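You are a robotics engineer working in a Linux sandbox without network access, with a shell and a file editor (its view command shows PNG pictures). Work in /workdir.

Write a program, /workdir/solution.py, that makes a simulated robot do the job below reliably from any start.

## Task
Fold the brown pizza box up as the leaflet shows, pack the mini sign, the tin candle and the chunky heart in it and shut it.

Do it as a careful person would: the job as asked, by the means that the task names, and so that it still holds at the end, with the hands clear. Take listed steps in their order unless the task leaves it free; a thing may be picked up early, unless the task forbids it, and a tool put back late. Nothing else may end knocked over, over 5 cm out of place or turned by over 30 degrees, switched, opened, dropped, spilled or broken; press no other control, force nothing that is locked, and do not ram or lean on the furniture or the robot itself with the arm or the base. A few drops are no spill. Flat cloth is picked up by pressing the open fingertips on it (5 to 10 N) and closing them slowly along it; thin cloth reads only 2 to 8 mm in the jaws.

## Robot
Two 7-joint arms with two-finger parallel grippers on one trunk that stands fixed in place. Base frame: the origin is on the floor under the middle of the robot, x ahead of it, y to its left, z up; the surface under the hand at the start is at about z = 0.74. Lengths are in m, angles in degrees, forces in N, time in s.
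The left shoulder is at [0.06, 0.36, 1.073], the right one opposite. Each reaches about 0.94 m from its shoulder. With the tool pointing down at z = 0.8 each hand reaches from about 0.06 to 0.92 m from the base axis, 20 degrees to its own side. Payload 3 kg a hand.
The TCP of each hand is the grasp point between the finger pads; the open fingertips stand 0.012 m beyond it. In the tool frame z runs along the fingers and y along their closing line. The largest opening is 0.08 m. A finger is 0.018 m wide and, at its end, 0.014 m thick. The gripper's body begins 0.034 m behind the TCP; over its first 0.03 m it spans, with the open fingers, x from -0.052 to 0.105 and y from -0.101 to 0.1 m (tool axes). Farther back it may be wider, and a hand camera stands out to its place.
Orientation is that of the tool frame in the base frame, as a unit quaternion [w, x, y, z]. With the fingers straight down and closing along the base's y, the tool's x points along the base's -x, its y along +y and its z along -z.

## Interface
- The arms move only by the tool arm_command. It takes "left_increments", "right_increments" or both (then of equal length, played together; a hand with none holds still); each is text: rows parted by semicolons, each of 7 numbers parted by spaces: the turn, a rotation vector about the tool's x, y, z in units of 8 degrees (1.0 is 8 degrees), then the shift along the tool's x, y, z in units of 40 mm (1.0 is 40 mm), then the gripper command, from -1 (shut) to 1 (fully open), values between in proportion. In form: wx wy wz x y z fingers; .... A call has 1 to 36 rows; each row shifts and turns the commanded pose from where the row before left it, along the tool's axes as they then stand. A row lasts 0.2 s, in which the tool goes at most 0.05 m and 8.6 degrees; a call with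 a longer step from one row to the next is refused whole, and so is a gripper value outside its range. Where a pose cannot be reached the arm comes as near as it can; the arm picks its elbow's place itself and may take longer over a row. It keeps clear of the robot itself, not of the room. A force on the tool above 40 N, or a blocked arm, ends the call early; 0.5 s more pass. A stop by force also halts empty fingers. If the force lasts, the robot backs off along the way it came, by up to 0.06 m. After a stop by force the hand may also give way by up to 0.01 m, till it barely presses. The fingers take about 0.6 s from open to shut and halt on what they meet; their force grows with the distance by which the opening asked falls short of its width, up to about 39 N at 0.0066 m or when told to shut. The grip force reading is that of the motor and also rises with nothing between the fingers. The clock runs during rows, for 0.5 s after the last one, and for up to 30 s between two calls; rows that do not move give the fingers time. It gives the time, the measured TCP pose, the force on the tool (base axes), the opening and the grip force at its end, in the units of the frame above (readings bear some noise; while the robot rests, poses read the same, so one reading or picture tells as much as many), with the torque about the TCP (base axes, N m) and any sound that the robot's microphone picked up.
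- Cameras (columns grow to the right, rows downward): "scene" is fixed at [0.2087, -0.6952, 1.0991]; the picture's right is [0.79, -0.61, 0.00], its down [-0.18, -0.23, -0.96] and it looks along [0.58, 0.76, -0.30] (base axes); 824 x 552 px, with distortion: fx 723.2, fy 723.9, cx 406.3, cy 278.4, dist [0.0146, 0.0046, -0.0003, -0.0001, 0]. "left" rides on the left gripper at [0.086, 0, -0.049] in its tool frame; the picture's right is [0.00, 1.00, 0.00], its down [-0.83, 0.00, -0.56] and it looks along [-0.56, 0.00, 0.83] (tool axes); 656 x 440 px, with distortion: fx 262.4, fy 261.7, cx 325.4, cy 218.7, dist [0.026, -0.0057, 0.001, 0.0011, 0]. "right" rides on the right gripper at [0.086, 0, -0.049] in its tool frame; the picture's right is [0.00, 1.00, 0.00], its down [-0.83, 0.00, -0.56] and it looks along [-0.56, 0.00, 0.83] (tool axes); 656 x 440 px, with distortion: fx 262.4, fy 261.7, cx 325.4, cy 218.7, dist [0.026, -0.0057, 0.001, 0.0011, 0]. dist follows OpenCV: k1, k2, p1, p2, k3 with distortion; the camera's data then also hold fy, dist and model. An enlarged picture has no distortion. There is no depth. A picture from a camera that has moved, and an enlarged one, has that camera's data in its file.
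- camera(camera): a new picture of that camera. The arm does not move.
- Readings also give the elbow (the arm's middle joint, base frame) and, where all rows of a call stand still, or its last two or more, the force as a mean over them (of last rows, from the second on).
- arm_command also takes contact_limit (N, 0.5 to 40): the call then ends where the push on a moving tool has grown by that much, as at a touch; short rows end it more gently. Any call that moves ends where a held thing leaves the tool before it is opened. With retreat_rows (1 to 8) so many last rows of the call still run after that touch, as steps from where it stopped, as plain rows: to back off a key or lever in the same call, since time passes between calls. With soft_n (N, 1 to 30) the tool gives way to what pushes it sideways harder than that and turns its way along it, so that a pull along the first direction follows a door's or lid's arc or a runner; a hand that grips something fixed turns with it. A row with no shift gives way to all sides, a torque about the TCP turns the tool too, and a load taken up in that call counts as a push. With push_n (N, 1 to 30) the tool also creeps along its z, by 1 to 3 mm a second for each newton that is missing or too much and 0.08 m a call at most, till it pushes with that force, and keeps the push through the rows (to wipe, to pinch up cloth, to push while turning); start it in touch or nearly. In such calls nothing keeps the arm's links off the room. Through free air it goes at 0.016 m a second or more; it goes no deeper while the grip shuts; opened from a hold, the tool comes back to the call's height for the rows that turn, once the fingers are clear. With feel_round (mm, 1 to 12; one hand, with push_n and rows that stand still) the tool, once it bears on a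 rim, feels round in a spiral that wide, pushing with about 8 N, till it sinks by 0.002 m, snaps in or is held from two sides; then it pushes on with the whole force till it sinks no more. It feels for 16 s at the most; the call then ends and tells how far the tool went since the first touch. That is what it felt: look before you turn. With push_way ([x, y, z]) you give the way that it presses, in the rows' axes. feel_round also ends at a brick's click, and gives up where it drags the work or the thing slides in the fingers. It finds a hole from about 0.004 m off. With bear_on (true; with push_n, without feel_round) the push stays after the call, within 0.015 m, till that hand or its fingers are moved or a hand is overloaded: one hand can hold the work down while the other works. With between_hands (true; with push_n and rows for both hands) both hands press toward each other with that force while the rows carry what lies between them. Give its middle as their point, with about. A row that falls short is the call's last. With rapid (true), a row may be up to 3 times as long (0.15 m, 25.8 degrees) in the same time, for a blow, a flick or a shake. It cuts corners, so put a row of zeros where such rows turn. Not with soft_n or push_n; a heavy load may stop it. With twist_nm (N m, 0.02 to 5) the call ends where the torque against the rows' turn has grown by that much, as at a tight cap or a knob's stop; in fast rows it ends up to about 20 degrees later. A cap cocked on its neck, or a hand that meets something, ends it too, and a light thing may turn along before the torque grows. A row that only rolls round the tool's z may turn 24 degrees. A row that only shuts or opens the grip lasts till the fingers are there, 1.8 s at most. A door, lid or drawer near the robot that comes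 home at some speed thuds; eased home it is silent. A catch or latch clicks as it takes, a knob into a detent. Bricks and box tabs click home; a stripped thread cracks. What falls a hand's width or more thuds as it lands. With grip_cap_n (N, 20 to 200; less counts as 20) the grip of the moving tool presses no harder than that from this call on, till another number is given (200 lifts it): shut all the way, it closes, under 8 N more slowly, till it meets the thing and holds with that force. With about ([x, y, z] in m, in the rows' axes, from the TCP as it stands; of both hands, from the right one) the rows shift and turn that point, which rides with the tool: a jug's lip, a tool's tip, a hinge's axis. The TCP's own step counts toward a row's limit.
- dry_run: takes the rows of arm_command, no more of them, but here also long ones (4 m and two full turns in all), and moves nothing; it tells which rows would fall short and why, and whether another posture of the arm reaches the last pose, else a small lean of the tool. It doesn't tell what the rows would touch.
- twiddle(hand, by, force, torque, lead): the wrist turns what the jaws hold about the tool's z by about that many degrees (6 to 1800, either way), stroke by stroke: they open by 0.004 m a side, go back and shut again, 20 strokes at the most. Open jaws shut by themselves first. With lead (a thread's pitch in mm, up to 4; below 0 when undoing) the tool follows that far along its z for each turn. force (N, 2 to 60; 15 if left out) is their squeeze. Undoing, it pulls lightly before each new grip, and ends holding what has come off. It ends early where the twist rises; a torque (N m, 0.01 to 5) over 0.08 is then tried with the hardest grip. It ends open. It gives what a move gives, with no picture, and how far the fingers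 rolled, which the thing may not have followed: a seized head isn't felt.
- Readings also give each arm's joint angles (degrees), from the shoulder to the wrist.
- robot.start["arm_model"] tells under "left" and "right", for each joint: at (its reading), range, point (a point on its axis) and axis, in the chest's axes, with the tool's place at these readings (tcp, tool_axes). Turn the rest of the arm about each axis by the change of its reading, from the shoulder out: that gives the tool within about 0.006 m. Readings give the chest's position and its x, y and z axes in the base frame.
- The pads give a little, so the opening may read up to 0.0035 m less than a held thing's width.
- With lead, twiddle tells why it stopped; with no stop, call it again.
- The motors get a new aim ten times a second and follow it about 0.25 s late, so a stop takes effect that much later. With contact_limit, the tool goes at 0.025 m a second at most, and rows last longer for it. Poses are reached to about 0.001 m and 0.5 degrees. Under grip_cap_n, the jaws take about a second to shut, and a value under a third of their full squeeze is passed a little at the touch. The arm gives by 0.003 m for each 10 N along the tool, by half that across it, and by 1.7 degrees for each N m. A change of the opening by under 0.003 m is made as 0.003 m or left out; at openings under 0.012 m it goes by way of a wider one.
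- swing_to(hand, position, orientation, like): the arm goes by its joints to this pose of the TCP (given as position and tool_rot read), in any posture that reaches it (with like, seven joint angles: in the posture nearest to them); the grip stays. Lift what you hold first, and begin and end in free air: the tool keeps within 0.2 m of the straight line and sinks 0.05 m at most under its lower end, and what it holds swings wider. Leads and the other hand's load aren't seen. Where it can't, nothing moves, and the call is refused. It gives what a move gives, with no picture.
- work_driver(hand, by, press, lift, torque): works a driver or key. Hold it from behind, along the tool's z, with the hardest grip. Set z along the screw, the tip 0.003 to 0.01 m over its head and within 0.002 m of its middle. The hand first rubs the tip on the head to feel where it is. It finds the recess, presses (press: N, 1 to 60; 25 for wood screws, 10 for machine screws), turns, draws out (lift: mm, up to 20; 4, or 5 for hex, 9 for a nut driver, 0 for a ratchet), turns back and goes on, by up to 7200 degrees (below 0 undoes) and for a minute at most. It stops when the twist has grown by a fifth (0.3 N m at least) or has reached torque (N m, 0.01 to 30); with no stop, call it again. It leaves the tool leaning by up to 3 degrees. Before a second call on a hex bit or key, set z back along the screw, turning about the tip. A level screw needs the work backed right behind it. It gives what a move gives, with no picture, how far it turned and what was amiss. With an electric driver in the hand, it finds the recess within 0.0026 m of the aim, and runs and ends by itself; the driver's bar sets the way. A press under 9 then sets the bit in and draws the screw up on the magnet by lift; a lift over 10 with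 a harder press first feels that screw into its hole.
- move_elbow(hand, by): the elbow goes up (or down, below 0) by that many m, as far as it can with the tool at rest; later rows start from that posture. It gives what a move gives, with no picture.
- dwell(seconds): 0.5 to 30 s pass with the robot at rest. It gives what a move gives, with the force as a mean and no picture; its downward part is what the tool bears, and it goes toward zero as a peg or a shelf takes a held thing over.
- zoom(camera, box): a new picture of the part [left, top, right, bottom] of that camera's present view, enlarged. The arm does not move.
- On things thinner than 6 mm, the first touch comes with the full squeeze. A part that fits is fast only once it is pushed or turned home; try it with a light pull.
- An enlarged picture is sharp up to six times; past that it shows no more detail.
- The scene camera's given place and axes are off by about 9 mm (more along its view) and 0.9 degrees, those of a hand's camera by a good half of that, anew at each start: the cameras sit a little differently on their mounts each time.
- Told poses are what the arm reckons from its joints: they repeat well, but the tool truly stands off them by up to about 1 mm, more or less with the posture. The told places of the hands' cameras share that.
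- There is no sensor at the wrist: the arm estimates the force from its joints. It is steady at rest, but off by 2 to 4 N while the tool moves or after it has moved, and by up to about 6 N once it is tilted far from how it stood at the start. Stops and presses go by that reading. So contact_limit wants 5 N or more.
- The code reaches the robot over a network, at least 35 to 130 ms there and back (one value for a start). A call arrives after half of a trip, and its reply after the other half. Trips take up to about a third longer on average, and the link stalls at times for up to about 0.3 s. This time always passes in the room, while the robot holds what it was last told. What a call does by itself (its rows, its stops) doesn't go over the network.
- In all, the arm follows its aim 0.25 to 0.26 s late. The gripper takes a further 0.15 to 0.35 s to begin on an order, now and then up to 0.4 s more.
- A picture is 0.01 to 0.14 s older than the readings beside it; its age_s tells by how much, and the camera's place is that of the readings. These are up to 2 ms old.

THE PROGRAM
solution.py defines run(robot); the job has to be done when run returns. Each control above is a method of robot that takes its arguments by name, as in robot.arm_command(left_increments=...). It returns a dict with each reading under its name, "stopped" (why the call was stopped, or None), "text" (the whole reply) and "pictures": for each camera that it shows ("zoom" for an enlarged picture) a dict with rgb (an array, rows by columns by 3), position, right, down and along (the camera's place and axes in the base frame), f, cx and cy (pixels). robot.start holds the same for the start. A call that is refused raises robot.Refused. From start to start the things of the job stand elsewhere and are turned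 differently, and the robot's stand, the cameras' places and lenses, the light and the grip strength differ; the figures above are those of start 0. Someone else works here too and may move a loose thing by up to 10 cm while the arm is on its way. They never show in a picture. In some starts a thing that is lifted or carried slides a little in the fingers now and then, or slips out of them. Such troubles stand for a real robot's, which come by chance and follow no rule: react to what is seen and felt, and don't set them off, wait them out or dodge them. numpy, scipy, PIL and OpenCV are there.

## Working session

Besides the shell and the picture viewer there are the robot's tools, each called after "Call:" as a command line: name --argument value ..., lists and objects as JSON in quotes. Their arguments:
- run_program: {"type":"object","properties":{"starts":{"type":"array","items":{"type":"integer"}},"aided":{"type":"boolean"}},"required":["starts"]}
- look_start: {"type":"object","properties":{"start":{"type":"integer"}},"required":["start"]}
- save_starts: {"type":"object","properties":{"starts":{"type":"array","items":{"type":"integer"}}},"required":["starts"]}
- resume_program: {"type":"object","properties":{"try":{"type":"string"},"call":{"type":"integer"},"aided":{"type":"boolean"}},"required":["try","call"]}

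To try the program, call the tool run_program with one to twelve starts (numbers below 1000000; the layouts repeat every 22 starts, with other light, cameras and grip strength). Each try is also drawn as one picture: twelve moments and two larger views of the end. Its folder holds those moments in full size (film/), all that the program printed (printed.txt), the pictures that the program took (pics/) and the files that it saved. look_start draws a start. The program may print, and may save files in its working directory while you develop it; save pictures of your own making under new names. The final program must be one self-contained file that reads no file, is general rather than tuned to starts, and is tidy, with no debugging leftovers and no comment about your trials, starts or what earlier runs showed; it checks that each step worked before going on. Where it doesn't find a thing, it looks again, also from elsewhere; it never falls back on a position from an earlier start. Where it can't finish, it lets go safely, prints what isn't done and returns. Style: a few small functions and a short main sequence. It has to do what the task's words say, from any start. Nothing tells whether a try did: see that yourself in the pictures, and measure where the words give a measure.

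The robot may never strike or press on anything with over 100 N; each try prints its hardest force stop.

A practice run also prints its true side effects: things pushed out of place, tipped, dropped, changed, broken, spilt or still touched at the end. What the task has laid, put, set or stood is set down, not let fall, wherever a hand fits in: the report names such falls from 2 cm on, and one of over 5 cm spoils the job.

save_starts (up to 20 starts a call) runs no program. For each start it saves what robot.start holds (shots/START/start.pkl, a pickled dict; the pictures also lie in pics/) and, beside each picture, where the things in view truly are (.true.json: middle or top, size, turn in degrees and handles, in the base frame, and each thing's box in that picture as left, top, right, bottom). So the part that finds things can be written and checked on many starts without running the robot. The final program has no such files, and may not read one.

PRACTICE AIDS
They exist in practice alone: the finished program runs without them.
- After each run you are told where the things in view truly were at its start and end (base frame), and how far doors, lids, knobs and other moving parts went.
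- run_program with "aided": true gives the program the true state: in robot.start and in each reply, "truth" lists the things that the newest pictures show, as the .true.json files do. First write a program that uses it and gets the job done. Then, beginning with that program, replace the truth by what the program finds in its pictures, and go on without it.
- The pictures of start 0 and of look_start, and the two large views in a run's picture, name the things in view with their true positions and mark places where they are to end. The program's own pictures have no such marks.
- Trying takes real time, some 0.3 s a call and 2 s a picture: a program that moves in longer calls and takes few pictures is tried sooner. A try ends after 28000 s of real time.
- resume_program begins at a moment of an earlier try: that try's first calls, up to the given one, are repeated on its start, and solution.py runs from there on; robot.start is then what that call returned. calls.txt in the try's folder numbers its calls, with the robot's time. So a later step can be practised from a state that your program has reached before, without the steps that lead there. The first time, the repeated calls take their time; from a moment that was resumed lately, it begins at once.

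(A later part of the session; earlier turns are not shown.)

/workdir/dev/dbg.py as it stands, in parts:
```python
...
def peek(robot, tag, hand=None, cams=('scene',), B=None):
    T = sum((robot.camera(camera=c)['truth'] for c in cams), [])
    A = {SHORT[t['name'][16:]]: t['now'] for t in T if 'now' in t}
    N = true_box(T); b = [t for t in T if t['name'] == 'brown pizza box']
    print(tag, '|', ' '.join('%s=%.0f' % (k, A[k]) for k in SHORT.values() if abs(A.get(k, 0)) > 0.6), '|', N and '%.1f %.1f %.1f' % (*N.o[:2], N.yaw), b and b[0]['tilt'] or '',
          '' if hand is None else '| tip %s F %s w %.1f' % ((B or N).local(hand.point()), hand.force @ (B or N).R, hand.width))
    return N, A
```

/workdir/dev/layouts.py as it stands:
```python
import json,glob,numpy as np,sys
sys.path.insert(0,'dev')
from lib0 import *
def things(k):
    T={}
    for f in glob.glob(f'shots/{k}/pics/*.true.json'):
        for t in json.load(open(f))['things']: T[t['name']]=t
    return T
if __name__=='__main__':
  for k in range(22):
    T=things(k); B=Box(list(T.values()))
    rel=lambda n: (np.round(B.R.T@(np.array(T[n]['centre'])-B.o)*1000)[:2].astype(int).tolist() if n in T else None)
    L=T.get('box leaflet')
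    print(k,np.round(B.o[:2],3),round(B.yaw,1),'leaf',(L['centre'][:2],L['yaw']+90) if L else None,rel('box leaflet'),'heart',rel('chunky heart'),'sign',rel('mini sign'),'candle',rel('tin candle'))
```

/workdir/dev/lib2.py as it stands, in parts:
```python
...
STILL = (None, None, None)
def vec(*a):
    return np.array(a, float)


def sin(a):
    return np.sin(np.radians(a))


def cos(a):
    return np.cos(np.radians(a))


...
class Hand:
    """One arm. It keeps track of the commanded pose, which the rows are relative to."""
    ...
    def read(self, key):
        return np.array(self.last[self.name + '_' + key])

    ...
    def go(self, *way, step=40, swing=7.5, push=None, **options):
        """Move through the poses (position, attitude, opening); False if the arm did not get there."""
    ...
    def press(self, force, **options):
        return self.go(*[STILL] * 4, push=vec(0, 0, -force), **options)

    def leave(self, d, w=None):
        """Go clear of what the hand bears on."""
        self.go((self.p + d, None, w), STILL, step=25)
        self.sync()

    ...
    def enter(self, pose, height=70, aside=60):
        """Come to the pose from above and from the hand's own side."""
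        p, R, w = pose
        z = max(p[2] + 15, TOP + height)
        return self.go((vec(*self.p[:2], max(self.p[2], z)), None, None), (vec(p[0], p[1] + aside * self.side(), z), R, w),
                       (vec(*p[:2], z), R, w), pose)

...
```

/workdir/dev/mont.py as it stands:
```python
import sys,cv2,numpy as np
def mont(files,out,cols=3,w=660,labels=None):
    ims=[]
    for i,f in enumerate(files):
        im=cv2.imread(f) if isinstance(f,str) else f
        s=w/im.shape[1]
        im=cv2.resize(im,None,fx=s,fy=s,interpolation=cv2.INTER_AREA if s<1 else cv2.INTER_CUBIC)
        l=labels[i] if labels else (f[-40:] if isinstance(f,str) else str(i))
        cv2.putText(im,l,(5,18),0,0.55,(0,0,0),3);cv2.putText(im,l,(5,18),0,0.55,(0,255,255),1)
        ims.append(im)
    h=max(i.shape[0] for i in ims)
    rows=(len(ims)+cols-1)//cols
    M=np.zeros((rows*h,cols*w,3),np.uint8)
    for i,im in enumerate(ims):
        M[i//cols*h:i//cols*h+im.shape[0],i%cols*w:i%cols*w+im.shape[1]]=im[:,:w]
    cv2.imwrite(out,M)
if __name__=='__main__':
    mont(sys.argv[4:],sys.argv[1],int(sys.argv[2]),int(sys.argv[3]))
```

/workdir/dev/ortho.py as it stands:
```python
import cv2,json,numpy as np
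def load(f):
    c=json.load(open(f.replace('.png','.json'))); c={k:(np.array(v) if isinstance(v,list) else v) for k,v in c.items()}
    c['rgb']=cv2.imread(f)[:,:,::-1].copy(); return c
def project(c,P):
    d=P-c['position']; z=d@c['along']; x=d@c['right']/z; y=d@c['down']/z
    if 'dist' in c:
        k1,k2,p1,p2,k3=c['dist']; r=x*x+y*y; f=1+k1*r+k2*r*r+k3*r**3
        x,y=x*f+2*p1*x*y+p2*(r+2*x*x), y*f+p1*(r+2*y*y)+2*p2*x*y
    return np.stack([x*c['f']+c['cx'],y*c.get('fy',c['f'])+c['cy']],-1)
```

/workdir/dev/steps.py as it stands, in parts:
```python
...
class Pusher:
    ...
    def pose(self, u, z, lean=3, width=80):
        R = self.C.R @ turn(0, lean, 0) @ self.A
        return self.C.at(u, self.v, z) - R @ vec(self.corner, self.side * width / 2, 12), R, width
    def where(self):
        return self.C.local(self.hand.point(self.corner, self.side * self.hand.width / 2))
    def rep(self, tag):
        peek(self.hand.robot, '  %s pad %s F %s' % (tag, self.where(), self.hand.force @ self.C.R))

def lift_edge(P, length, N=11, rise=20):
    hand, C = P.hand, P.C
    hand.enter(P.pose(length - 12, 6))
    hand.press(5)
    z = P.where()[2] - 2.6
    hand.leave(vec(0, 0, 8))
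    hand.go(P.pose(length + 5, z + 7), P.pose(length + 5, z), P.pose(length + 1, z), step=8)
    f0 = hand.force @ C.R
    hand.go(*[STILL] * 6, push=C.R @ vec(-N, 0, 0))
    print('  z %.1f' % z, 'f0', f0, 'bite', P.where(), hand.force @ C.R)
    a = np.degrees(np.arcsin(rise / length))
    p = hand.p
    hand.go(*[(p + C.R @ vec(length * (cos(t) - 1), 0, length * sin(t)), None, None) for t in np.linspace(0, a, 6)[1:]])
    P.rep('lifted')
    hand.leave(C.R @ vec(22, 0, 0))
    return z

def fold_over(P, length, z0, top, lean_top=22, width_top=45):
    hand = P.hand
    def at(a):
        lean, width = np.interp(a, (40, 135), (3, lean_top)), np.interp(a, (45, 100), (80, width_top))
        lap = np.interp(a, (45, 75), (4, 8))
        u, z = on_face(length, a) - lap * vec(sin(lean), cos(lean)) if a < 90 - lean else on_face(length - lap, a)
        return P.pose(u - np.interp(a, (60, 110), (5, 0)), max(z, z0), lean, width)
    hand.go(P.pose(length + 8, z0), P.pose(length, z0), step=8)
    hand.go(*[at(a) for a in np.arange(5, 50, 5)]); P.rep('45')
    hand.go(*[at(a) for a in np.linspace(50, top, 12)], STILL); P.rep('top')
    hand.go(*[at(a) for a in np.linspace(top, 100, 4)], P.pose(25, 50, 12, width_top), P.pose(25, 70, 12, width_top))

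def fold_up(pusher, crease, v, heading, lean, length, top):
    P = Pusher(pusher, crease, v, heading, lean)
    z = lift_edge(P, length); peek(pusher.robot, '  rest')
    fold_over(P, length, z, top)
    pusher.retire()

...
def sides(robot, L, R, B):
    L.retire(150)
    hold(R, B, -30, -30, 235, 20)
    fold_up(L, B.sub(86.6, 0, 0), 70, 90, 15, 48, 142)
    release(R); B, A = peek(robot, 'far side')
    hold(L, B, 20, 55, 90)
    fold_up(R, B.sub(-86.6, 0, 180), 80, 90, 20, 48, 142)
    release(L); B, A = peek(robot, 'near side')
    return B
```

```bash
cd /workdir; cat dev/world.py; echo ------; cat dev/opt.py; echo ------; cat dev/o1.py; echo -----; cat dev/kin.py; ls dev runs
```

```text
"""Offline clearance model: both arms + card panels (mm in, mm out)."""
import numpy as np, mujoco, kin
from scipy.spatial.transform import Rotation as Rot
from lib2 import turn, attitude, vec, Frame, sin, cos
# name: (parent, hinge point (flat X,Y), outward dir (flat), outline)
def rect(x0,x1,y0,y1): return [(x0,y0),(x1,y0),(x1,y1),(x0,y1)]
PAN={'base':(None,None,None,rect(-86.6,86.6,-91.5,91.5)),
 'FW':('base',(0,91.5),(0,1),rect(-85,85,91.5,139.7)),'WT':('FW',(0,139.7),(0,1),rect(-83.5,83.5,139.7,146.4)),'IW':('WT',(0,146.4),(0,1),rect(-83,83,146.4,194.5)),
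 'BW':('base',(0,-91.5),(0,-1),rect(-85,85,-139.7,-91.5)),'LID':('BW',(0,-139.7),(0,-1),rect(-82,82,-312.5,-139.7)),'FLAP':('LID',(0,-312.5),(0,-1),[(-76,-312.5),(76,-312.5),(65.5,-351.7),(-65.5,-351.7)])}
for n,s in (('f',1),('n',-1)):
    PAN[n+'S']=('base',(86.6*s,0),(s,0),rect(86.6*s,134.6*s,-88.2,88.2))
    PAN[n+'FE']=(n+'S',(0,88.2),(0,1),rect(90*s,133*s,88.2,147)); PAN[n+'BE']=(n+'S',(0,-88.2),(0,-1),rect(90*s,133*s,-143,-88.2))
    PAN[n+'W']=('LID',(82*s,0),(s,0),[(82*s,-305),(122.3*s,-290),(122.3*s,-192),(82*s,-146)])
def place(A):
    T={}
    for n,(par,h,d,_) in PAN.items():
        if par is None: T[n]=(np.eye(3),np.zeros(3)); continue
        R=turn(*(A.get(n,0)*vec(d[1],-d[0],0))); o=vec(*h,1.5); Rp,tp=T[par]; T[n]=(Rp@R,Rp@(o-R@o)+tp)
    return T
PARTS=[p for p in kin.PARTS]+[(7,'box',[.009,.007,.023],0,0)]*2
def build():
    x='';A=''
    def mesh(name,V):
        nonlocal x,A
        A+=f'<mesh name="{name}" vertex="{" ".join(str(c) for v in V for c in v)}"/>'; x+=f'<body mocap="true"><geom type="mesh" mesh="{name}"/></body>'
    for h in 'lr':
        for i,(f,t,s,p,a) in enumerate(PARTS):
            if t=='box': mesh(f'{h}{i}',[np.array(s)*(a_,b_,c_) for a_ in (1,-1) for b_ in (1,-1) for c_ in (1,-1)])
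            else: x+=f'<body mocap="true"><geom type="{t}" size="{" ".join(map(str,s))}"/></body>'
    for n,v in PAN.items(): mesh(n,[(a/1000,b/1000,z) for a,b in v[3] for z in (0,.003)])
    m=mujoco.MjModel.from_xml_string(f'<mujoco><asset>{A}</asset><worldbody>{x}</worldbody></mujoco>');return m,mujoco.MjData(m)
kin.M,kin.D=M,D=build();N=kin.N
def solve(h,pose,q=None):
    p,R,w=pose;p=p/1000
    if q is None:
        psi=np.degrees(np.arctan2(R[1,0],R[0,0])); lo=-70 if h=='left' else 70; psi=(psi-lo)%360+lo
        q,e=kin.travel(h,p+[0,0,.1],attitude(psi),spin=psi-180)
    return kin.travel(h,p,R,q)
def card_gap(B,A,k,parts=range(8,12),skip=()):
    for i,(n,(R,t)) in enumerate(place(A).items()):
        D.mocap_pos[2*N+i]=B.at(*t)/1000; D.mocap_quat[2*N+i]=Rot.from_matrix(B.R@R).as_quat()[[3,0,1,2]]
    mujoco.mj_kinematics(M,D); best=(999,)
    for i in parts:
        for j,n in enumerate(PAN):
            if n in skip: continue
            d=mujoco.mj_geomDistance(M,D,k*N+i,2*N+j,0.1,None)*1000
            if d and d<best[0]: best=(round(d),kin.NAMES[i],n)
    return best
def check(B,A,pl,pr,ql=None,qr=None):
    ql,el=solve('left',pl,ql); qr,er=solve('right',pr,qr)
    g=kin.gap(ql,qr,pl[2]/1000,pr[2]/1000)
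    sl,sr=kin.slack('left',ql),kin.slack('right',qr)
    return dict(arms=g,cl=card_gap(B,A,0),cr=card_gap(B,A,1),L=sl,R=sr),ql,qr
def show(tag,r): print(tag,' '.join(f'{k}={"/".join(map(str,v))}' for k,v in r.items()))
def swivel(h,q,pose,deg):
    """move the elbow along the null space; deg>0 = outward"""
    p,R,_=pose; s=1 if h=='left' else -1
    for _ in range(int(abs(deg)/2)):
        F=kin.frames(h,q); n=np.linalg.svd(kin.jac(h,F))[2][-1]
        F2=kin.frames(h,q+n*0.5); d=F2[3][:3,3]-F[3][:3,3]
        a=F[4][:3,3]-F[0][:3,3]; a/=np.linalg.norm(a); e=F[3][:3,3]-F[0][:3,3]; e-=a*(e@a); t=np.cross(e,a)*s/np.linalg.norm(e)
        q=q+n*0.5*np.radians(2*np.sign(deg))*np.linalg.norm(e)/(d@t); q,_=kin.ik(h,p/1000,R,q)
    return q
def pad(C,heading,u,v,z,w=80,lean=(3,0)):
    side=np.sign(attitude(heading)[0,1]); return C.tool(u,v,z,heading,lean,w,(0,side*w/2,12))
def holder(B,x,y,psi,lean=0,w=80): return B.tool(x,y,3+9*sin(abs(lean)),psi,(lean*cos(psi),lean*sin(psi)),w)
------
from world import *
from kin import frames,jac,LO,HI
import sys
def ik6(h,p,R):
    """natural posture: joint 3 at +8"""
    s=1 if h=='right' else -1
    w=p/1000-0.207*R[:,2]; az=np.degrees(np.arctan2(w[1]+.36*s,w[0]-.06))*s
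    psi=np.degrees(np.arctan2(R[1,0],R[0,0])); lo=-70 if h=='left' else 70; psi=(psi-lo)%360+lo
    q=np.array([az-8,35,8,100,0,45,az-s*(psi-180)]);idx=[0,1,3,4,5,6]
    for _ in range(25):
        F=frames(h,q);E=R@F[7][:3,:3].T
        e=np.r_[p/1000-F[7][:3,3],0.15*np.array([E[2,1]-E[1,2],E[0,2]-E[2,0],E[1,0]-E[0,1]])]
        if np.linalg.norm(e)<1e-3: break
        J=jac(h,F)[:,idx];J[3:]*=0.3
        d=np.degrees(J.T@np.linalg.solve(J@J.T+2e-4*np.eye(6),e)); q[idx]+=d*min(1,20/np.abs(d).max())
    return q,np.linalg.norm(e)*1000
def lowest(k): # lowest point of body/block/cam over the table (x>edge)
    out=[]
    for i in (8,9,10):
        g=k*N+i; m=M.geom_dataid[g]; V=M.mesh_vert[M.mesh_vertadr[m]:M.mesh_vertadr[m]+8]@D.geom_xmat[g].reshape(3,3).T+D.geom_xpos[g]; out.append(V*1000)
    return np.vstack(out)
def score(B,A,pl,pr,edge,cache={}):
    qs=[];T={}
    for h,p in (('left',pl),('right',pr)):
        key=(h,p[0].tobytes(),p[1].tobytes())
        if key not in cache:
            if len(cache)>50: cache.clear()
            cache[key]=ik6(h,*p[:2])
        q,e=cache[key]; qs.append(q); r,j=kin.slack(h,q); T[h[0]+'reach']=(r*0.7-e*3,); T[h[0]+'joint']=(j*2.5,)
    T['arms']=kin.gap(*qs,pl[2]/1000,pr[2]/1000)
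    for k,h in enumerate('lr'):
        g=card_gap(B,A,k); T[h+'card']=(g[0]*2,)+g[1:]
        V=lowest(k); T[h+'table']=(2*np.maximum(V[:,2]-740,edge-20-V[:,0]).min(),); T[h+'leaf']=((edge+345+0.3*(V[:,2]-740)-V[:,0]).min()+10,)
    return T
def worst(Ts):
    W={}
    for T in Ts:
        for k,v in T.items():
            if k not in W or v[0]<W[k][0]: W[k]=v
    return W
def soft(W): v=np.array([x[0] for x in W.values()],float); return -4*np.log(np.exp(-np.clip(v,-200,200)/4).sum())
def search(f,lo,hi,n=40,it=30,seed=0,x0=None):
    rng=np.random.default_rng(seed); lo,hi=vec(*lo),vec(*hi); mu=(lo+hi)/2 if x0 is None else vec(*x0); C=np.diag(((hi-lo)/3)**2+1e-9); best=(-1e9,)
    for _ in range(it):
        X=np.clip(rng.multivariate_normal(mu,C,n),lo,hi); S=[f(x) for x in X]; s=np.array([soft(w) for w in S]); o=np.argsort(-s)[:n//4]
        if s[o[0]]>best[0]: best=(s[o[0]],X[o[0]],S[o[0]])
        d=X[o]-mu; C=0.65*C+0.35*d.T@d/len(o); mu=X[o].mean(0)
    return best
def report(tag,names,b):
    print(tag,'%.0f'%b[0],' '.join(f'{n}={v:.0f}' for n,v in zip(names.split(),b[1])),'|',' '.join(f'{k}={v[0]:.0f}'+'/'.join(v[1:]) for k,v in sorted(b[2].items(),key=lambda kv:kv[1][0])[:5]),flush=True)
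------
from opt import *
TRAY={'fS':90,'nS':90,'FW':90,'WT':90,'IW':90,'fFE':90,'nFE':90,'fBE':85,'nBE':85}
names='Xh Yh psi lean w Yp lv lu wtop yaw yb dx'
def wing(s,pusher,head,kind,A0):
    def f(x):
        Xh,Yh,psi,lean,w,Yp,lv,lu,wtop,yaw,yb,dx=x; Ts=[]
        for edge in (450,560):
            B=Frame(edge+dx-226*sin(yaw),yb,yaw); C=B.sub(82*s,0,90-90*s); h=holder(B,Xh,Yh,psi,lean,w); hd=head-(90-90*s)
            for th,u,z,ww,l in ((0,38,0,80,3),(90,1.5,31,(80+wtop)/2,(3+lu)/2),(150,-28,18,wtop,lu)):
                if edge==450 and th==90: continue
                p=pad(C,hd,u,Yp*s,z,ww,(l,lv*s)) if kind=='pad' else C.tool(u,Yp*s,z,hd,(lu,lv*s),0,(9*np.sign(attitude(hd)[0,0])*-1,0,12))
                Ts.append(score(B,{**A0,'fW' if s>0 else 'nW':th},*((p,h) if pusher=='left' else (h,p)),edge))
        W=worst(Ts); tips=[vec(Xh,Yh)+k*(w/2+7)*vec(-sin(psi),cos(psi)) for k in (1,-1)]
        W['tips']=(20+2*min(min(t[1]+303,-148-t[1],32-t[0]*s,70+t[0]*s,B.at(*t)[0]-560-15) for t in tips),)
        W['lever']=(20+min(Xh*s+30,-160-Yh),); W['torque']=(20+0.5*((w/2+7)*(2.2 if s>0 else 2.8)-abs(Yh-Yp)),)
        W['tray']=(20+min(560+320-B.at(88,93)[0],B.o[0]-560-60),)
        return W
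    return f
k=int(sys.argv[1])
jobs=[('farW R pad',wing(1,'right',270,'pad',TRAY),(-40,-260,-40,-35,40,-281,-20,3,20,-25,50,70),(30,-160,250,25,80,-230,0,25,80,10,170,120)),
 ('farW L pad',wing(1,'left',90,'pad',TRAY),(-40,-300,150,-35,40,-240,0,3,20,-10,50,70),(30,-240,400,25,80,-201,20,25,80,15,200,120)),
 ('nearW R pad',wing(-1,'right',270,'pad',{**TRAY,'fW':85}),(-30,-260,-40,-35,40,-281,-20,3,20,-25,50,70),(40,-160,250,25,80,-230,0,25,80,15,170,110)),
 ('nearW L x',wing(-1,'left',180,'x',{**TRAY,'fW':85}),(-30,-300,150,-35,40,-240,0,0,20,-25,50,70),(40,-240,400,25,80,-201,20,35,80,10,170,110))]
for tag,f,lo,hi in jobs[k::2]:
    for seed in (0,1): report(tag,names,search(f,lo,hi,seed=seed,n=40,it=26))
-----
"""Offline arm model (own approximation of a Panda pair) for reach and clearance studies."""
import numpy as np, mujoco
from scipy.spatial.transform import Rotation as Rot
from lib0 import Rx,Ry,Rz,DOWN,box_at
DH=[(0,0,0),(0,0,-90),(0,0.316,90),(0.0825,0,90),(-0.0825,0.384,-90),(0,0,90),(0.088,0,90)]
LO=np.array([-164,-99,-164,6,-164,-33,-209.]);HI=np.array([164,99,164,174,164,179,119.])
def tof(h,q):
    s=1 if h=='right' else -1
    return np.array([s*q[0],q[1],s*q[2],-q[3],s*q[4],180-q[5],s*(q[6]+45)])
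def frames(h,q):
    T=np.eye(4);T[:3,3]=[0.06,-0.36 if h=='right' else 0.36,1.073];out=[]
    for (a,d,al),t in zip(DH,np.radians(tof(h,q))):
        ca,sa=np.cos(np.radians(al)),np.sin(np.radians(al));c,s=np.cos(t),np.sin(t)
        T=T@np.array([[c,-s,0,a],[s*ca,c*ca,-sa,-d*sa],[s*sa,c*sa,ca,d*ca],[0,0,0,1]]);out.append(T)
    E=np.eye(4);E[:3,:3]=Rz(135 if h=='right' else -135);E[2,3]=0.207
    return out+[T@E]
def jac(h,F):
    s=1 if h=='right' else -1; sg=[s,1,s,-1,s,-1,s]; p=F[7][:3,3]
    return np.array([np.r_[np.cross(F[i][:3,2],p-F[i][:3,3]),F[i][:3,2]]*sg[i] for i in range(7)]).T
Q0={'left':np.array([13.8,-5.4,5,137,0.7,48.4,18.4]),'right':np.array([4.6,2.9,5.1,118.1,-0.3,59,9.8])}
def ik(h,p,R,q,n=40):
    q=q.copy()
    for _ in range(n):
        F=frames(h,q);e=np.r_[p-F[7][:3,3],0.3*Rot.from_matrix(R@F[7][:3,:3].T).as_rotvec()]
        if np.linalg.norm(e)<2e-4: break
        J=jac(h,F);J[3:]*=0.3
        d=np.degrees(J.T@np.linalg.solve(J@J.T+2e-4*np.eye(6),e)); d*=min(1,8/np.abs(d).max())
        q=np.clip(q+d,LO,HI)
    return q,np.linalg.norm(e)
def travel(h,p,R,q=None,spin=None):
    """follow a straight path from q; spin = total turn about vertical (deg) to fix the way round"""
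    q=Q0[h] if q is None else q
    T=frames(h,q)[7];p0,R0=T[:3,3],T[:3,:3]
    if spin is not None:
        for a in np.linspace(0,spin,8)[1:]: q,_=ik(h,p0,Rz(a)@R0,q,8)
        R0=Rz(spin)@R0
    rv=Rot.from_matrix(R@R0.T).as_rotvec();n=int(max(np.linalg.norm(p-p0)/0.04,np.linalg.norm(rv)/0.15))+1
    for t in np.linspace(0,1,n+1)[1:]: q,e=ik(h,p0+(p-p0)*t,Rot.from_rotvec(rv*t).as_matrix()@R0,q,40 if t==1 else 5)
    return q,e
# (frame, type, size, pos, axis) ; frame 7 = tool
PARTS=[(3,'capsule',[.06,.04],[0,0,0],'z'),(4,'capsule',[.058,.05],[0,0,-.26],'z'),(4,'capsule',[.04,.07],[0,.075,-.12],'z'),(4,'cylinder',[.05,.045],[0,.085,0],'y'),
 (5,'cylinder',[.048,.05],[0,0,.006],'z'),(5,'cylinder',[.045,.066],[.088,.015,0],'y'),(5,'box',[.044,.04,.04],[.044,0,0],'z'),
 (6,'cylinder',[.044,.028],[0,0,.08],'z'),
 (7,'box',[.03,.1,.033],[0,0,-.067],'z'),(7,'box',[.012,.02,.02],[-.04,0,-.064],'z'),(7,'box',[.016,.016,.016],[.092,0,-.058],'z'),(7,'box',[.03,.006,.006],[.06,0,-.085],'z')]
NAMES=['elbow','fore1','fore2','wrist5','wrist6a','wrist6b','wrist6c','link7','body','block','cam','stalk','f+','f-']
def build():
    x='<mujoco><worldbody>';A=''
    for h in 'lr':
        for i,(f,t,s,p,a) in enumerate(PARTS+[(7,'box',[.009,.007,.023],0,0)]*2):
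            if t=='box':
                A+=f'<mesh name="m{h}{i}" vertex="{" ".join(str(v*sg) for a_ in (1,-1) for b_ in (1,-1) for c_ in (1,-1) for v,sg in zip(s,(a_,b_,c_)))}"/>'
                x+=f'<body mocap="true"><geom type="mesh" mesh="m{h}{i}"/></body>'
            else: x+=f'<body mocap="true"><geom name="{h}{i}" type="{t}" size="{" ".join(map(str,s))}"/></body>'
    m=mujoco.MjModel.from_xml_string(x+'</worldbody><asset>'+A+'</asset></mujoco>');return m,mujoco.MjData(m)
M,D=build();N=len(PARTS)+2
def place(k,h,q,w):
    F=frames(h,q)
    for i,(f,t,s,p,a) in enumerate(PARTS+[(7,0,0,[0,sg*(w/2+.007),-.011],'z') for sg in (1,-1)]):
        T=F[f];p=[p[0],-p[1],p[2]] if h=='left' and f==4 else [p[0],p[1],-p[2]] if h=='left' and f==5 else p;R=T[:3,:3]@(Rx(90) if a=='y' else np.eye(3));D.mocap_pos[k*N+i]=T[:3,3]+T[:3,:3]@np.array(p)
        qq=Rot.from_matrix(R).as_quat();D.mocap_quat[k*N+i]=qq[[3,0,1,2]]
def gap(ql,qr,wl=0,wr=0):
    place(0,'left',ql,wl);place(1,'right',qr,wr);mujoco.mj_kinematics(M,D);best=(1,)
    for i in range(N):
        for j in range(N):
            if np.linalg.norm(D.geom_xpos[i]-D.geom_xpos[N+j])-M.geom_rbound[i]-M.geom_rbound[N+j]>best[0]: continue
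            d=mujoco.mj_geomDistance(M,D,i,N+j,0.3,None)
            if d==0: continue
            if d<best[0]: best=(d,NAMES[i],NAMES[j])
    return (round(best[0]*1000),)+best[1:]
def slack(h,q):
    """mm of reach left, and the nearest joint limit in degrees"""
    F=frames(h,q);return round((0.7165-np.linalg.norm(F[4][:3,3]-F[0][:3,3]))*1000),int(np.minimum(q-LO,HI-q)[[0,1,2,4,5,6]].min())
if __name__=='__main__':
    np.set_printoptions(precision=4,suppress=True)
    for h in Q0: print(frames(h,Q0[h])[7])
    print(frames('right',np.array([12.9, 50.8, 17.8, 96.0, 0.9, 29.9, -73.6]))[7])
    B=box_at(.613,.017,6.3)
    from lib0 import pad
    l=pad(B,-129,20,15,Ry(-2.5)@Rx(-15)@Rz(-90)@DOWN,80,-1); r=B.tip(30,-25,5.7,Rx(15)@Rz(90)@DOWN)
    ql,e=travel('left',*l[:2]);qr,e2=travel('right',*r[:2]);print(ql,e,qr,e2,gap(ql,qr,.08,.08),slack('left',ql),slack('right',qr))
dev:
dbg.py
kin.py
layouts.py
lib0.py
lib1.py
lib2.py
m1.jpg
m2.jpg
mk
mont.py
o1.py
opt.py
ortho.py
s2.py
s3.py
scan.py
steps.py
top.py
world.py

runs:
003_start21
004_start21
005_start19
006_start19
007_start19
008_start19
009_start19
010_start19
011_start19
012_start19
013_start19
014_start19
015_start19
016_start19
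017_start21
018_start6
019_start19
020_start19
021_start19
022_start19
023_start19
024_start21
025_start19
026_start19
027_start19
028_start6
029_start19
030_start19
031_start19
032_start6
033_start6
034_start6
035_start6
036_start6
037_start6
038_start6
```

View /workdir/start0/pics/000_scene.png

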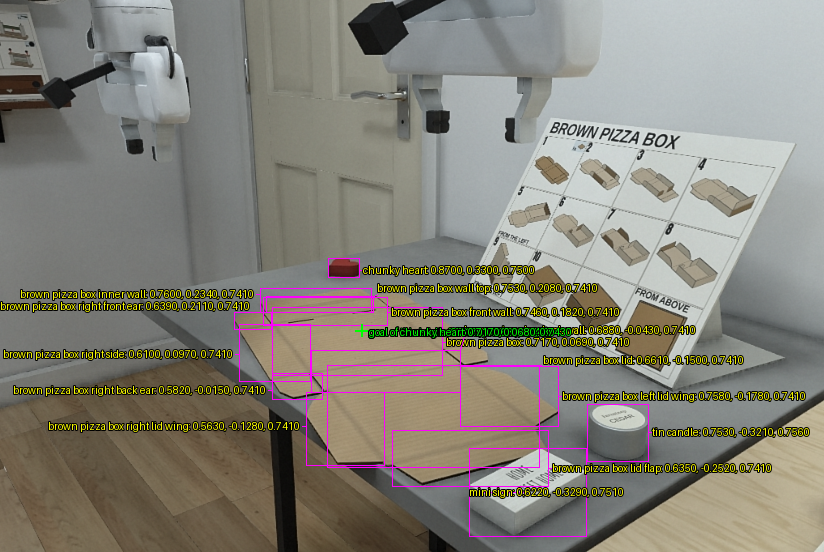

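```bash
cd /workdir; python3 dev/layouts.py; ls runs/003_start21/pics runs/004_start21/pics | head -40; cat runs/038_start6/printed.txt | tail -30
```

```text
0 [0.717 0.069] -14.4 leaf None None heart [83, 290] sign [7, -410] candle [132, -369]
1 [0.655 0.013] -29.5 leaf None None heart [-1, 285] sign [128, -416] candle [244, -368]
2 [0.71  0.163] -14.8 leaf None None heart [109, 236] sign [-22, -425] candle [211, -391]
3 [0.686 0.124] 3.3 leaf None None heart [-119, 204] sign [174, -405] candle [-188, -379]
4 [ 0.723 -0.142] 4.7 leaf None None heart [136, 358] sign [-174, -325] candle [-186, -195]
5 [ 0.674 -0.013] 8.8 leaf None None heart [83, 241] sign [-104, -427] candle [65, -436]
6 [0.574 0.095] 3.3 leaf None None heart [100, 247] sign [20, -424] candle [246, -427]
7 [0.677 0.002] 5.1 leaf None None heart [141, 237] sign [-17, -486] candle [191, -402]
8 [0.713 0.007] 6.2 leaf None None heart [-42, 252] sign [-145, -363] candle [173, -365]
9 [0.656 0.148] 12.1 leaf None None heart [150, 237] sign [-109, -365] candle [161, -407]
10 [0.617 0.045] 21.9 leaf None None heart [55, 273] sign [-181, -315] candle [87, -404]
11 [0.666 0.022] 23.1 leaf None None heart [112, 274] sign [-184, -237] candle [74, -456]
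12 [ 0.659 -0.011] 17.6 leaf None None heart [208, 276] sign [-174, -336] candle [-153, -236]
13 [0.676 0.015] -31.3 leaf None None heart [-83, 292] sign [200, -283] candle [394, -125]
14 [0.695 0.056] -4.1 leaf None None heart [190, 272] sign [-23, -470] candle [71, -415]
15 [0.679 0.094] -5.4 leaf None None heart [-75, 258] sign [223, -372] candle [-140, -373]
16 [0.625 0.067] 3.8 leaf None None heart [123, 290] sign [-139, -380] candle [201, -338]
17 [ 0.687 -0.059] 18.2 leaf None None heart [49, 299] sign [-197, -202] candle [59, -420]
18 [0.663 0.115] 7.8 leaf None None heart [-29, 253] sign [-143, -385] candle [190, -412]
19 [0.608 0.016] 6.8 leaf None None heart [132, 231] sign [-116, -380] candle [226, -355]
20 [0.697 0.058] -3.5 leaf None None heart [102, 267] sign [-49, -428] candle [248, -391]
21 [0.665 0.054] 4.5 leaf None None heart [30, 275] sign [225, -408] candle [-3, -432]
runs/003_start21/pics:
000_left.json
000_left.png
000_right.json
000_right.png
000_scene.json
000_scene.png
002_left.json
002_left.png
003_zoom.json
003_zoom.png
004_zoom.json
004_zoom.png
005_zoom.json
005_zoom.png
006_zoom.json
006_zoom.png
007_zoom.json
007_zoom.png
009_left.json
009_left.png

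runs/004_start21/pics:
000_left.json
000_left.png
000_right.json
000_right.png
000_scene.json
000_scene.png
002_left.json
002_left.png
003_zoom.json
003_zoom.png
004_zoom.json
004_zoom.png
005_zoom.json
005_zoom.png
006_zoom.json
006_zoom.png
007_zoom.json
lv15 N11 dn4 z1.1 bite [48.4 70.   1.2] F[11.2 -2.7  2.6]
     [0.8] [0.741] [47.6  1.7] F[12.8 -2.8]
     [3.5] [0.741] [47.2  4.3] F[10.6 -4.1]
     [6.1] [0.741] [47.1  6.4] F[11.3 -4.4]
lv15 N15 dn5 z1.2 bite [47.1 71.2  1.1] F[15.4 -0.6  1.9]
     [0.3] [0.741] [45.9  1.4] F[14.6 -2.2]
     [2.8] [0.741] [45.9  3.5] F[14.1 -3.4]
     [6.3] [0.741] [45.6  6.4] F[14.1 -4.4]
lv7 N11 dn4 z1.3 bite [46.7 69.8  1.3] F[8.6 0.4 4.6]
     [0.1] [0.741] [46.4  1.4] F[11.1  0.9]
     [1.9] [0.741] [46.1  3.9] F[ 9.5 -1.6]
     [0.5] [0.741] [42.3  5.7] F[ 1.7 -1.7]
lv0 N11 dn4 z1.1 bite [46.3 70.9  1.2] F[10.4 -1.2  4.4]
     [0.6] [0.741] [45.9  1.9] F[11.7 -1.2]
     [2.3] [0.741] [45.9  3.2] F[ 9.8 -1.8]
     [6.1] [0.741] [45.6  6.2] F[10.5 -2.8]
lv0 N11 dn0 z1.6 bite [46.  70.4  1.6] F[10.1 -0.6  0.7]
     [2.0] [0.741] [45.6  3. ] F[10.8 -2.6]
     [5.4] [0.741] [45.4  6. ] F[11.1 -3.7]
     [8.3] [0.741] [44.8  8.2] F[11.2 -4. ]
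lv0 N15 dn5 z1.3 bite [45.4 70.   1.1] F[15.4 -1.5  1.9]
     [0.5] [0.741] [44.5  1.4] F[16.6 -2.3]
     [2.8] [0.741] [43.8  3.5] F[16.1 -3.2]
     [5.9] [0.741] [43.4  6.1] F[14.8 -3.7]
```

```bash
cd /workdir; cat dev/top.py; python3 dev/top.py; ls -la dev/m1.jpg
```

```text
import sys; sys.path.insert(0,'dev')
from ortho import *
S=0.004
def top(files):
    xs=np.arange(1.2,0.3,-S); ys=np.arange(0.65,-0.65,-S)
    X,Y=np.meshgrid(xs,ys,indexing='ij'); P=np.stack([X,Y,0*X+0.74],-1)
    out=np.zeros(X.shape+(3,),np.uint8)
    for f in files:
        c=load(f); uv=project(c,P).astype(np.float32); h,w=c['rgb'].shape[:2]
        ok=((P-c['position'])@c['along']>0.05)&(uv[...,0]>0)&(uv[...,0]<w-1)&(uv[...,1]>0)&(uv[...,1]<(h-1 if 'scene' in f else h*0.7))
        im=cv2.remap(c['rgb'],uv[...,0],uv[...,1],cv2.INTER_LINEAR); out[ok]=im[ok]
    for x in np.arange(0.4,1.2,0.1): out[int((1.2-x)/S),::6]=(255,0,255)
    for y in np.arange(-0.6,0.61,0.2): out[::6,int((0.65-y)/S)]=(255,0,255)
    return out[:,:,::-1].copy()
ims=[]
for k in range(22):
    im=top([f'shots/{k}/pics/000_{c}.png' for c in ('left','right','scene')]); cv2.putText(im,str(k),(5,20),0,0.7,(0,255,255),2); ims.append(im)
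ims+=[0*ims[0]]*3
cv2.imwrite('dev/m1.jpg',np.vstack([np.hstack(ims[i:i+5]) for i in range(0,25,5)]))
-rw-r--r-- 1 agent agent 861469 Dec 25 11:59 dev/m1.jpg
```

View /workdir/dev/m1.jpg

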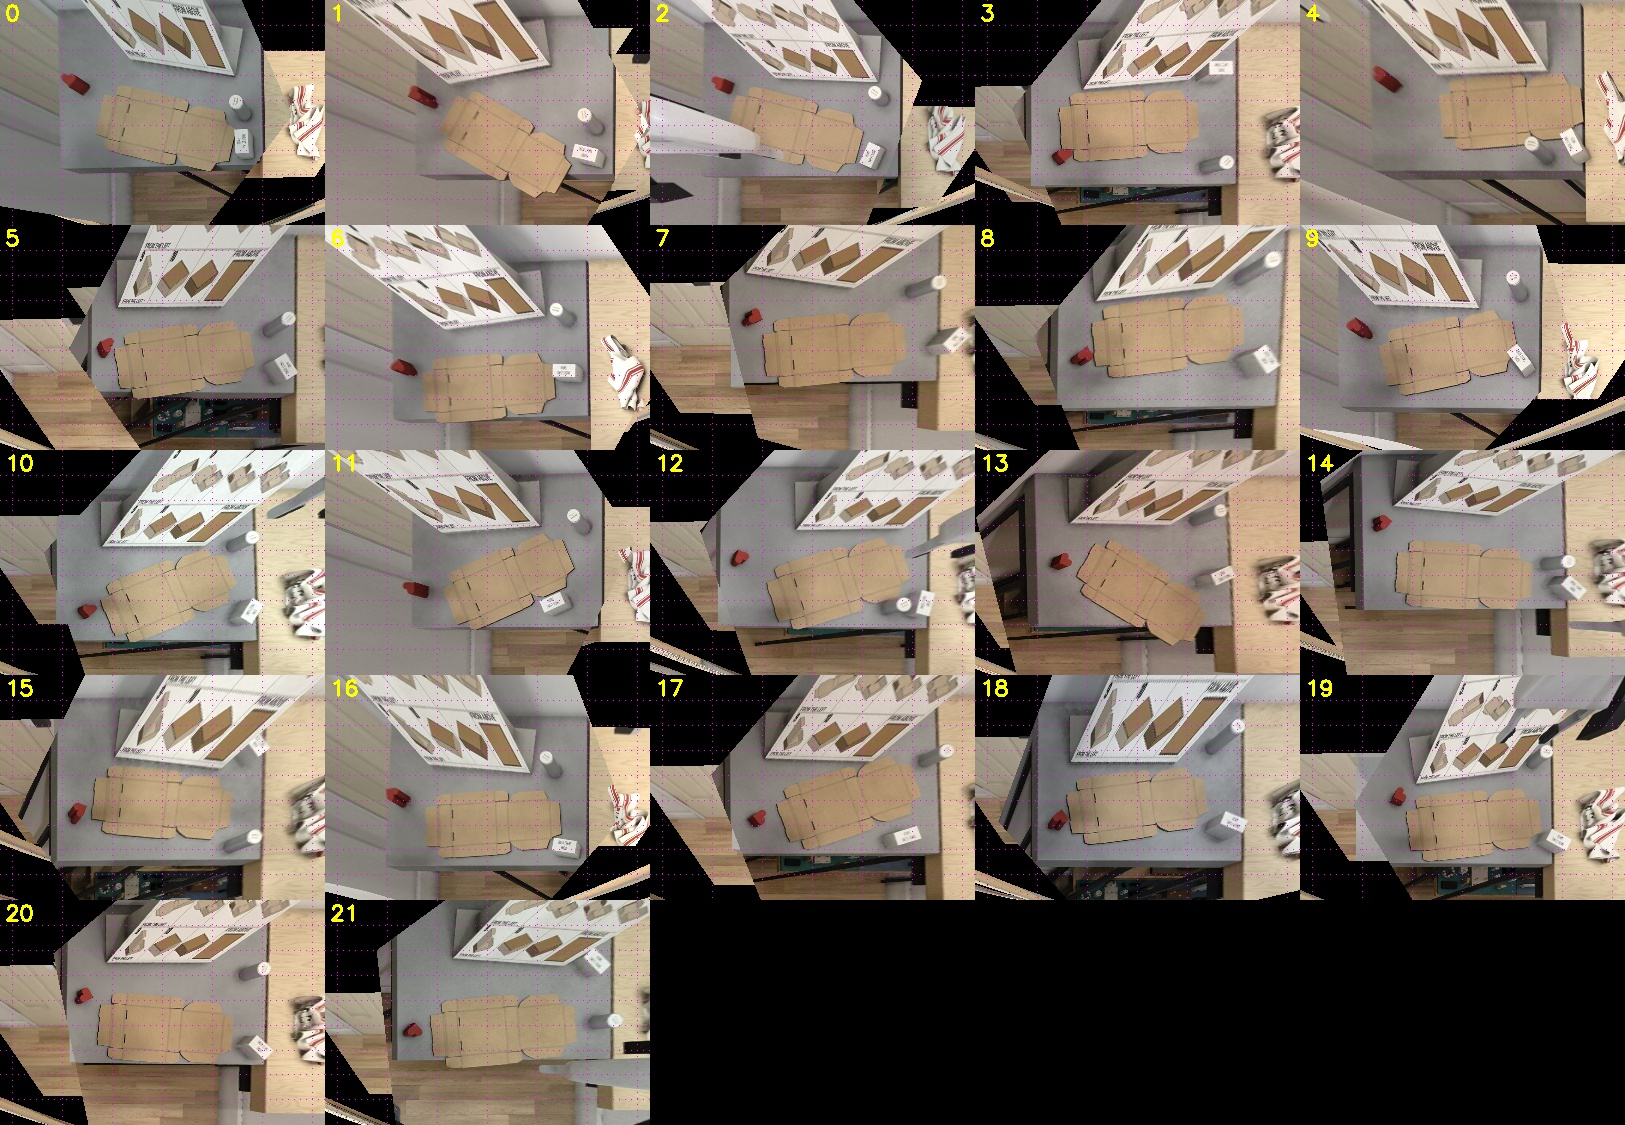

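```bash
cd /workdir; python3 dev/mont.py dev/m2.jpg 3 560 runs/004_start21/pics/00[3-7]_zoom.png
```

```text
(no output)
```

View /workdir/dev/m2.jpg

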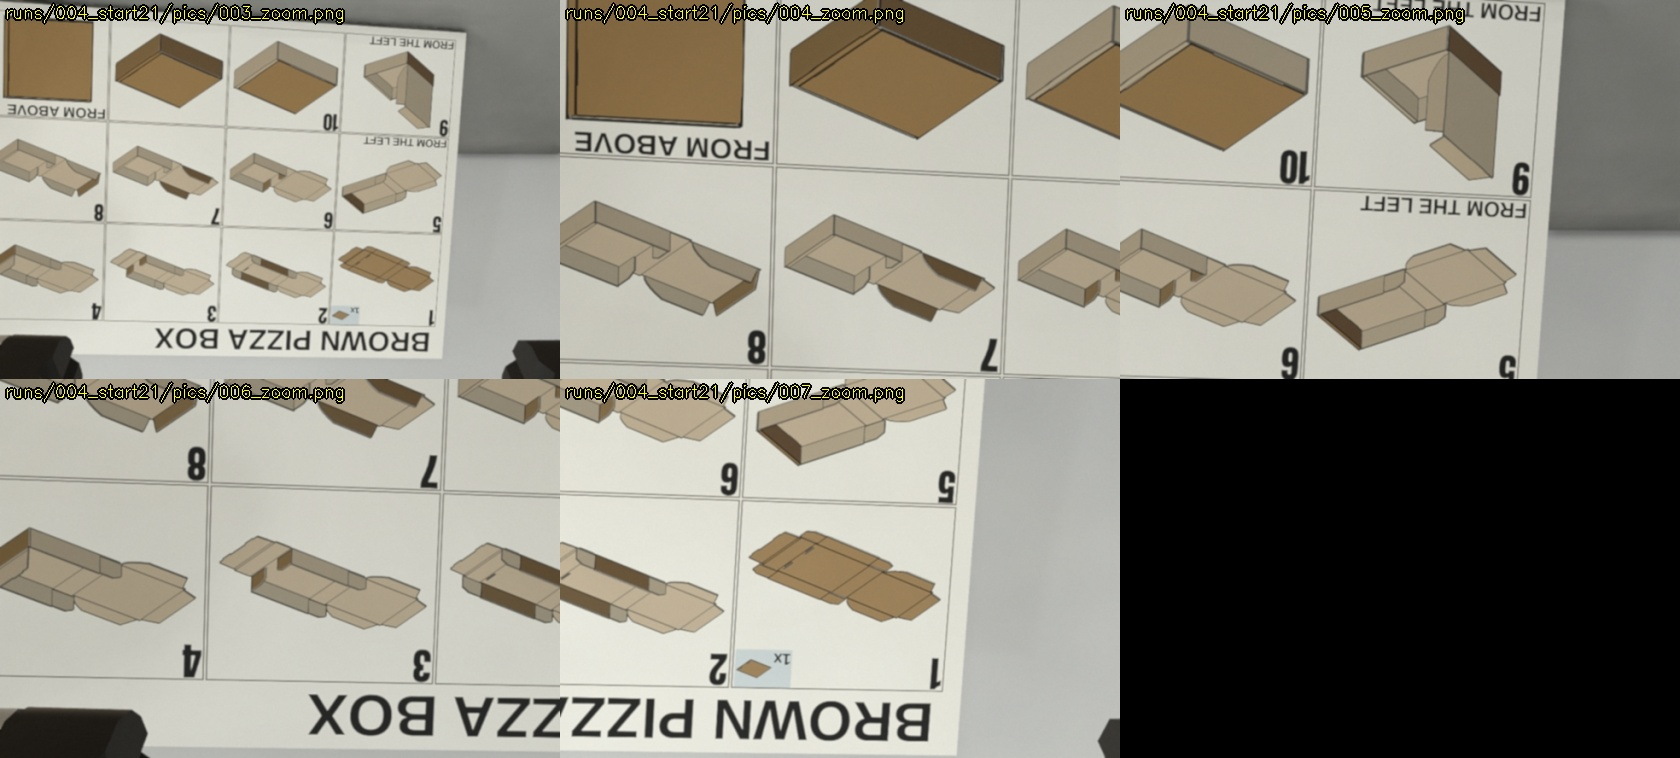

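```bash
cd /workdir; python3 - <<'E'
s=open('dev/steps.py').read()
a=s.index('def lift_edge'); b=s.index('def fold_over')
s=s[:a]+'''def lift_edge(P, length, N=15, rise=20, over=False):
    hand, C = P.hand, P.C
    if over:
        hand.enter(P.pose(length + 5, 6)); hand.go(P.pose(length + 5, -4), P.pose(length + 1, -4), step=8)
        z = 1
    else:
        hand.enter(P.pose(length + 4, 5))
        hand.press(4)
        z = P.where()[2]
    hand.go(*[STILL] * 7, push=C.R @ vec(-N, 0, 0 if over else -N / 3))
    print('  z %.1f' % z, 'bite', P.where(), hand.force @ C.R)
    a = np.degrees(np.arcsin(rise / length))
    p = hand.p
    hand.go(*[(p + C.R @ vec(length * (cos(t) - 1), 0, length * sin(t)), None, None) for t in np.linspace(0, a, 6)[1:]])
    P.rep('lifted')
    hand.leave(C.R @ vec(22, 0, 0))
    return z

'''+s[b:]
s=s.replace("def fold_up(pusher, crease, v, heading, lean, length, top):","def fold_up(pusher, crease, v, heading, lean, length, top, over=False):").replace("z = lift_edge(P, length);","z = lift_edge(P, length, over=over);").replace("80, 90, 20, 48, 142)","80, 90, 20, 48, 142, True)")
open('dev/steps.py','w').write(s)
E
dev/mk <<'E'
def run(robot):
    L,R=Hand(robot,'left'),Hand(robot,'right')
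    B,A=peek(robot,'start')
    sides(robot,L,R,B)
E
```

```text
(no output)
```

Call:
run_program --starts '[6]' --aided true

```text
start 6: the program ran to its end; ended at 59 s after 40 calls; force stops 0; side effects: none; picture: runs/039_start6/film.png
truly, at the start (base frame, m): brown pizza box middle [0.574, 0.095, 0.741], turned -177.0 degrees; mini sign middle [0.618, -0.327, 0.751], turned -92.0 degrees; brown pizza box inside top [0.574, 0.094, 0.743], turned -177.0 degrees; tin candle middle [0.844, -0.317, 0.756], turned -105.0 degrees; chunky heart middle [0.659, 0.348, 0.75], turned 83.0 degrees; brown pizza box front wall middle [0.567, 0.211, 0.741], turned to -0.0 degrees (shut 90.0, open 0.0); brown pizza box wall top middle [0.566, 0.238, 0.741], turned to -0.0 degrees (shut 90.0, open 0.0); brown pizza box inner wall middle [0.564, 0.265, 0.741], turned to 0.0 degrees (shut 90.0, open 0.0); brown pizza box left front ear middle [0.678, 0.219, 0.741], turned to -0.0 degrees (shut 90.0, open 0.0); brown pizza box left side middle [0.684, 0.102, 0.741], turned to 0.0 degrees (shut 90.0, open 0.0); brown pizza box right front ear middle [0.457, 0.206, 0.741], turned to -0.0 degrees (shut 90.0, open 0.0); brown pizza box right lid wing middle [0.486, -0.139, 0.741], turned to 0.0 degrees (shut 90.0, open 0.0); brown pizza box right side middle [0.463, 0.089, 0.741], turned to -0.0 degrees (shut 90.0, open 0.0); brown pizza box lid flap middle [0.593, -0.236, 0.741], turned to 0.0 degrees (shut 90.0, open 0.0); brown pizza box lid middle [0.587, -0.131, 0.741], turned to 0.0 degrees (shut 90.0, open 0.0); brown pizza box back wall middle [0.58, -0.02, 0.741], turned to -0.0 degrees (shut 90.0, open 0.0)
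truly, at the end (base frame, m): brown pizza box middle [0.577, 0.097, 0.741], turned -175.0 degrees; mini sign middle [0.618, -0.327, 0.751], turned -92.0 degrees; brown pizza box inside top [0.577, 0.095, 0.743], turned -175.0 degrees; tin candle middle [0.844, -0.317, 0.756], turned -105.0 degrees; chunky heart middle [0.659, 0.348, 0.75], turned 83.0 degrees; brown pizza box right lid wing middle [0.497, -0.141, 0.742], turned to 0.0 degrees (shut 90.0, open 0.0); brown pizza box inner wall middle [0.562, 0.266, 0.742], turned to 0.0 degrees (shut 90.0, open 0.0); brown pizza box wall top middle [0.565, 0.239, 0.742], turned to 0.0 degrees (shut 90.0, open 0.0); brown pizza box left front ear middle [0.662, 0.222, 0.764], turned to -1.2 degrees (shut 90.0, open 0.0); brown pizza box front wall middle [0.567, 0.212, 0.742], turned to 0.0 degrees (shut 90.0, open 0.0); brown pizza box right back ear middle [0.477, -0.028, 0.742], turned to 0.1 degrees (shut 90.0, open 0.0); brown pizza box lid middle [0.597, -0.129, 0.742], turned to -0.0 degrees (shut 90.0, open 0.0); brown pizza box back wall middle [0.587, -0.019, 0.742], turned to 0.0 degrees (shut 90.0, open 0.0); brown pizza box lid flap middle [0.606, -0.234, 0.741], turned to 0.0 degrees (shut 90.0, open 0.0); brown pizza box right front ear middle [0.457, 0.204, 0.742], turned to 0.0 degrees (shut 90.0, open 0.0); brown pizza box left side middle [0.672, 0.105, 0.764], turned to 70.0 degrees (shut 90.0, open 0.0)
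truly, parts that move: brown pizza box front wall turns from 90 (shut) to 0 (open) degrees: -0 at the start, -0 to -0 on the way, 0 at the end; brown pizza box wall top turns from 90 (shut) to 0 (open) degrees: -0 at the start, -0 to -0 on the way, 0 at the end; brown pizza box inner wall turns from 90 (shut) to 0 (open) degrees: 0 at the start, 0 to 0 on the way, 0 at the end; brown pizza box left front ear turns from 90 (shut) to 0 (open) degrees: -0 at the start, -1.7 to -0 on the way, -1.2 at the end; brown pizza box left side turns from 90 (shut) to 0 (open) degrees: 0 at the start, 0 to 135.2 on the way, 70 at the end; brown pizza box right front ear turns from 90 (shut) to 0 (open) degrees: -0 at the start, -0 to -0 on the way, 0 at the end; brown pizza box right lid wing turns from 90 (shut) to 0 (open) degrees: 0 at the start, 0 to 0 on the way, 0 at the end; brown pizza box right side turns from 90 (shut) to 0 (open) degrees: -0 at the start, -0 to 0.1 on the way, 0 at the end
start |  | 573.8 95.2 3.2  
  z 1.2 bite [47.9 70.9  1.2] [15.  -1.7  3.7]
  lifted pad [43.6 73.3 17.4] F [16.7  3.2 -5.1] | fS=20 | 573.2 97.0 4.0  
  rest | fS=4 | 573.2 97.0 4.0  
  45 pad [33.6 70.1 31.6] F [10.6  0.8 -1.8] | fS=44 | 573.2 97.2 4.0  
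  top pad [-27.4  69.1  29.5] F [5.7 0.3 3.9] | fS=135 fFE=-2 fBE=-2 | 573.2 97.4 4.2  
far side | fFE=-1 fBE=-1 | 573.0 97.0 4.4  
  z 1.0 bite [43.9 80.9 -1.8] [13.6  2.8  8. ]
  lifted pad [35.4 80.  16.1] F [ 1.  -1.7 -1.4] | fS=70 fFE=-1 | 578.0 96.6 5.0  
  rest | fS=70 fFE=-1 fBE=-1 | 578.0 96.6 5.0  
  45 pad [29.7 79.7 30.4] F [ 2.2 -1.6 -1.4] | fS=70 fFE=-1 | 578.0 96.6 5.0  
  top pad [-30.2  80.   27.4] F [ 1.2 -0.2 -0.1] | fS=70 fFE=-1 fBE=-1 | 578.0 96.6 5.0  
near side | fS=70 fFE=-1 | 576.9 96.6 5.0
```

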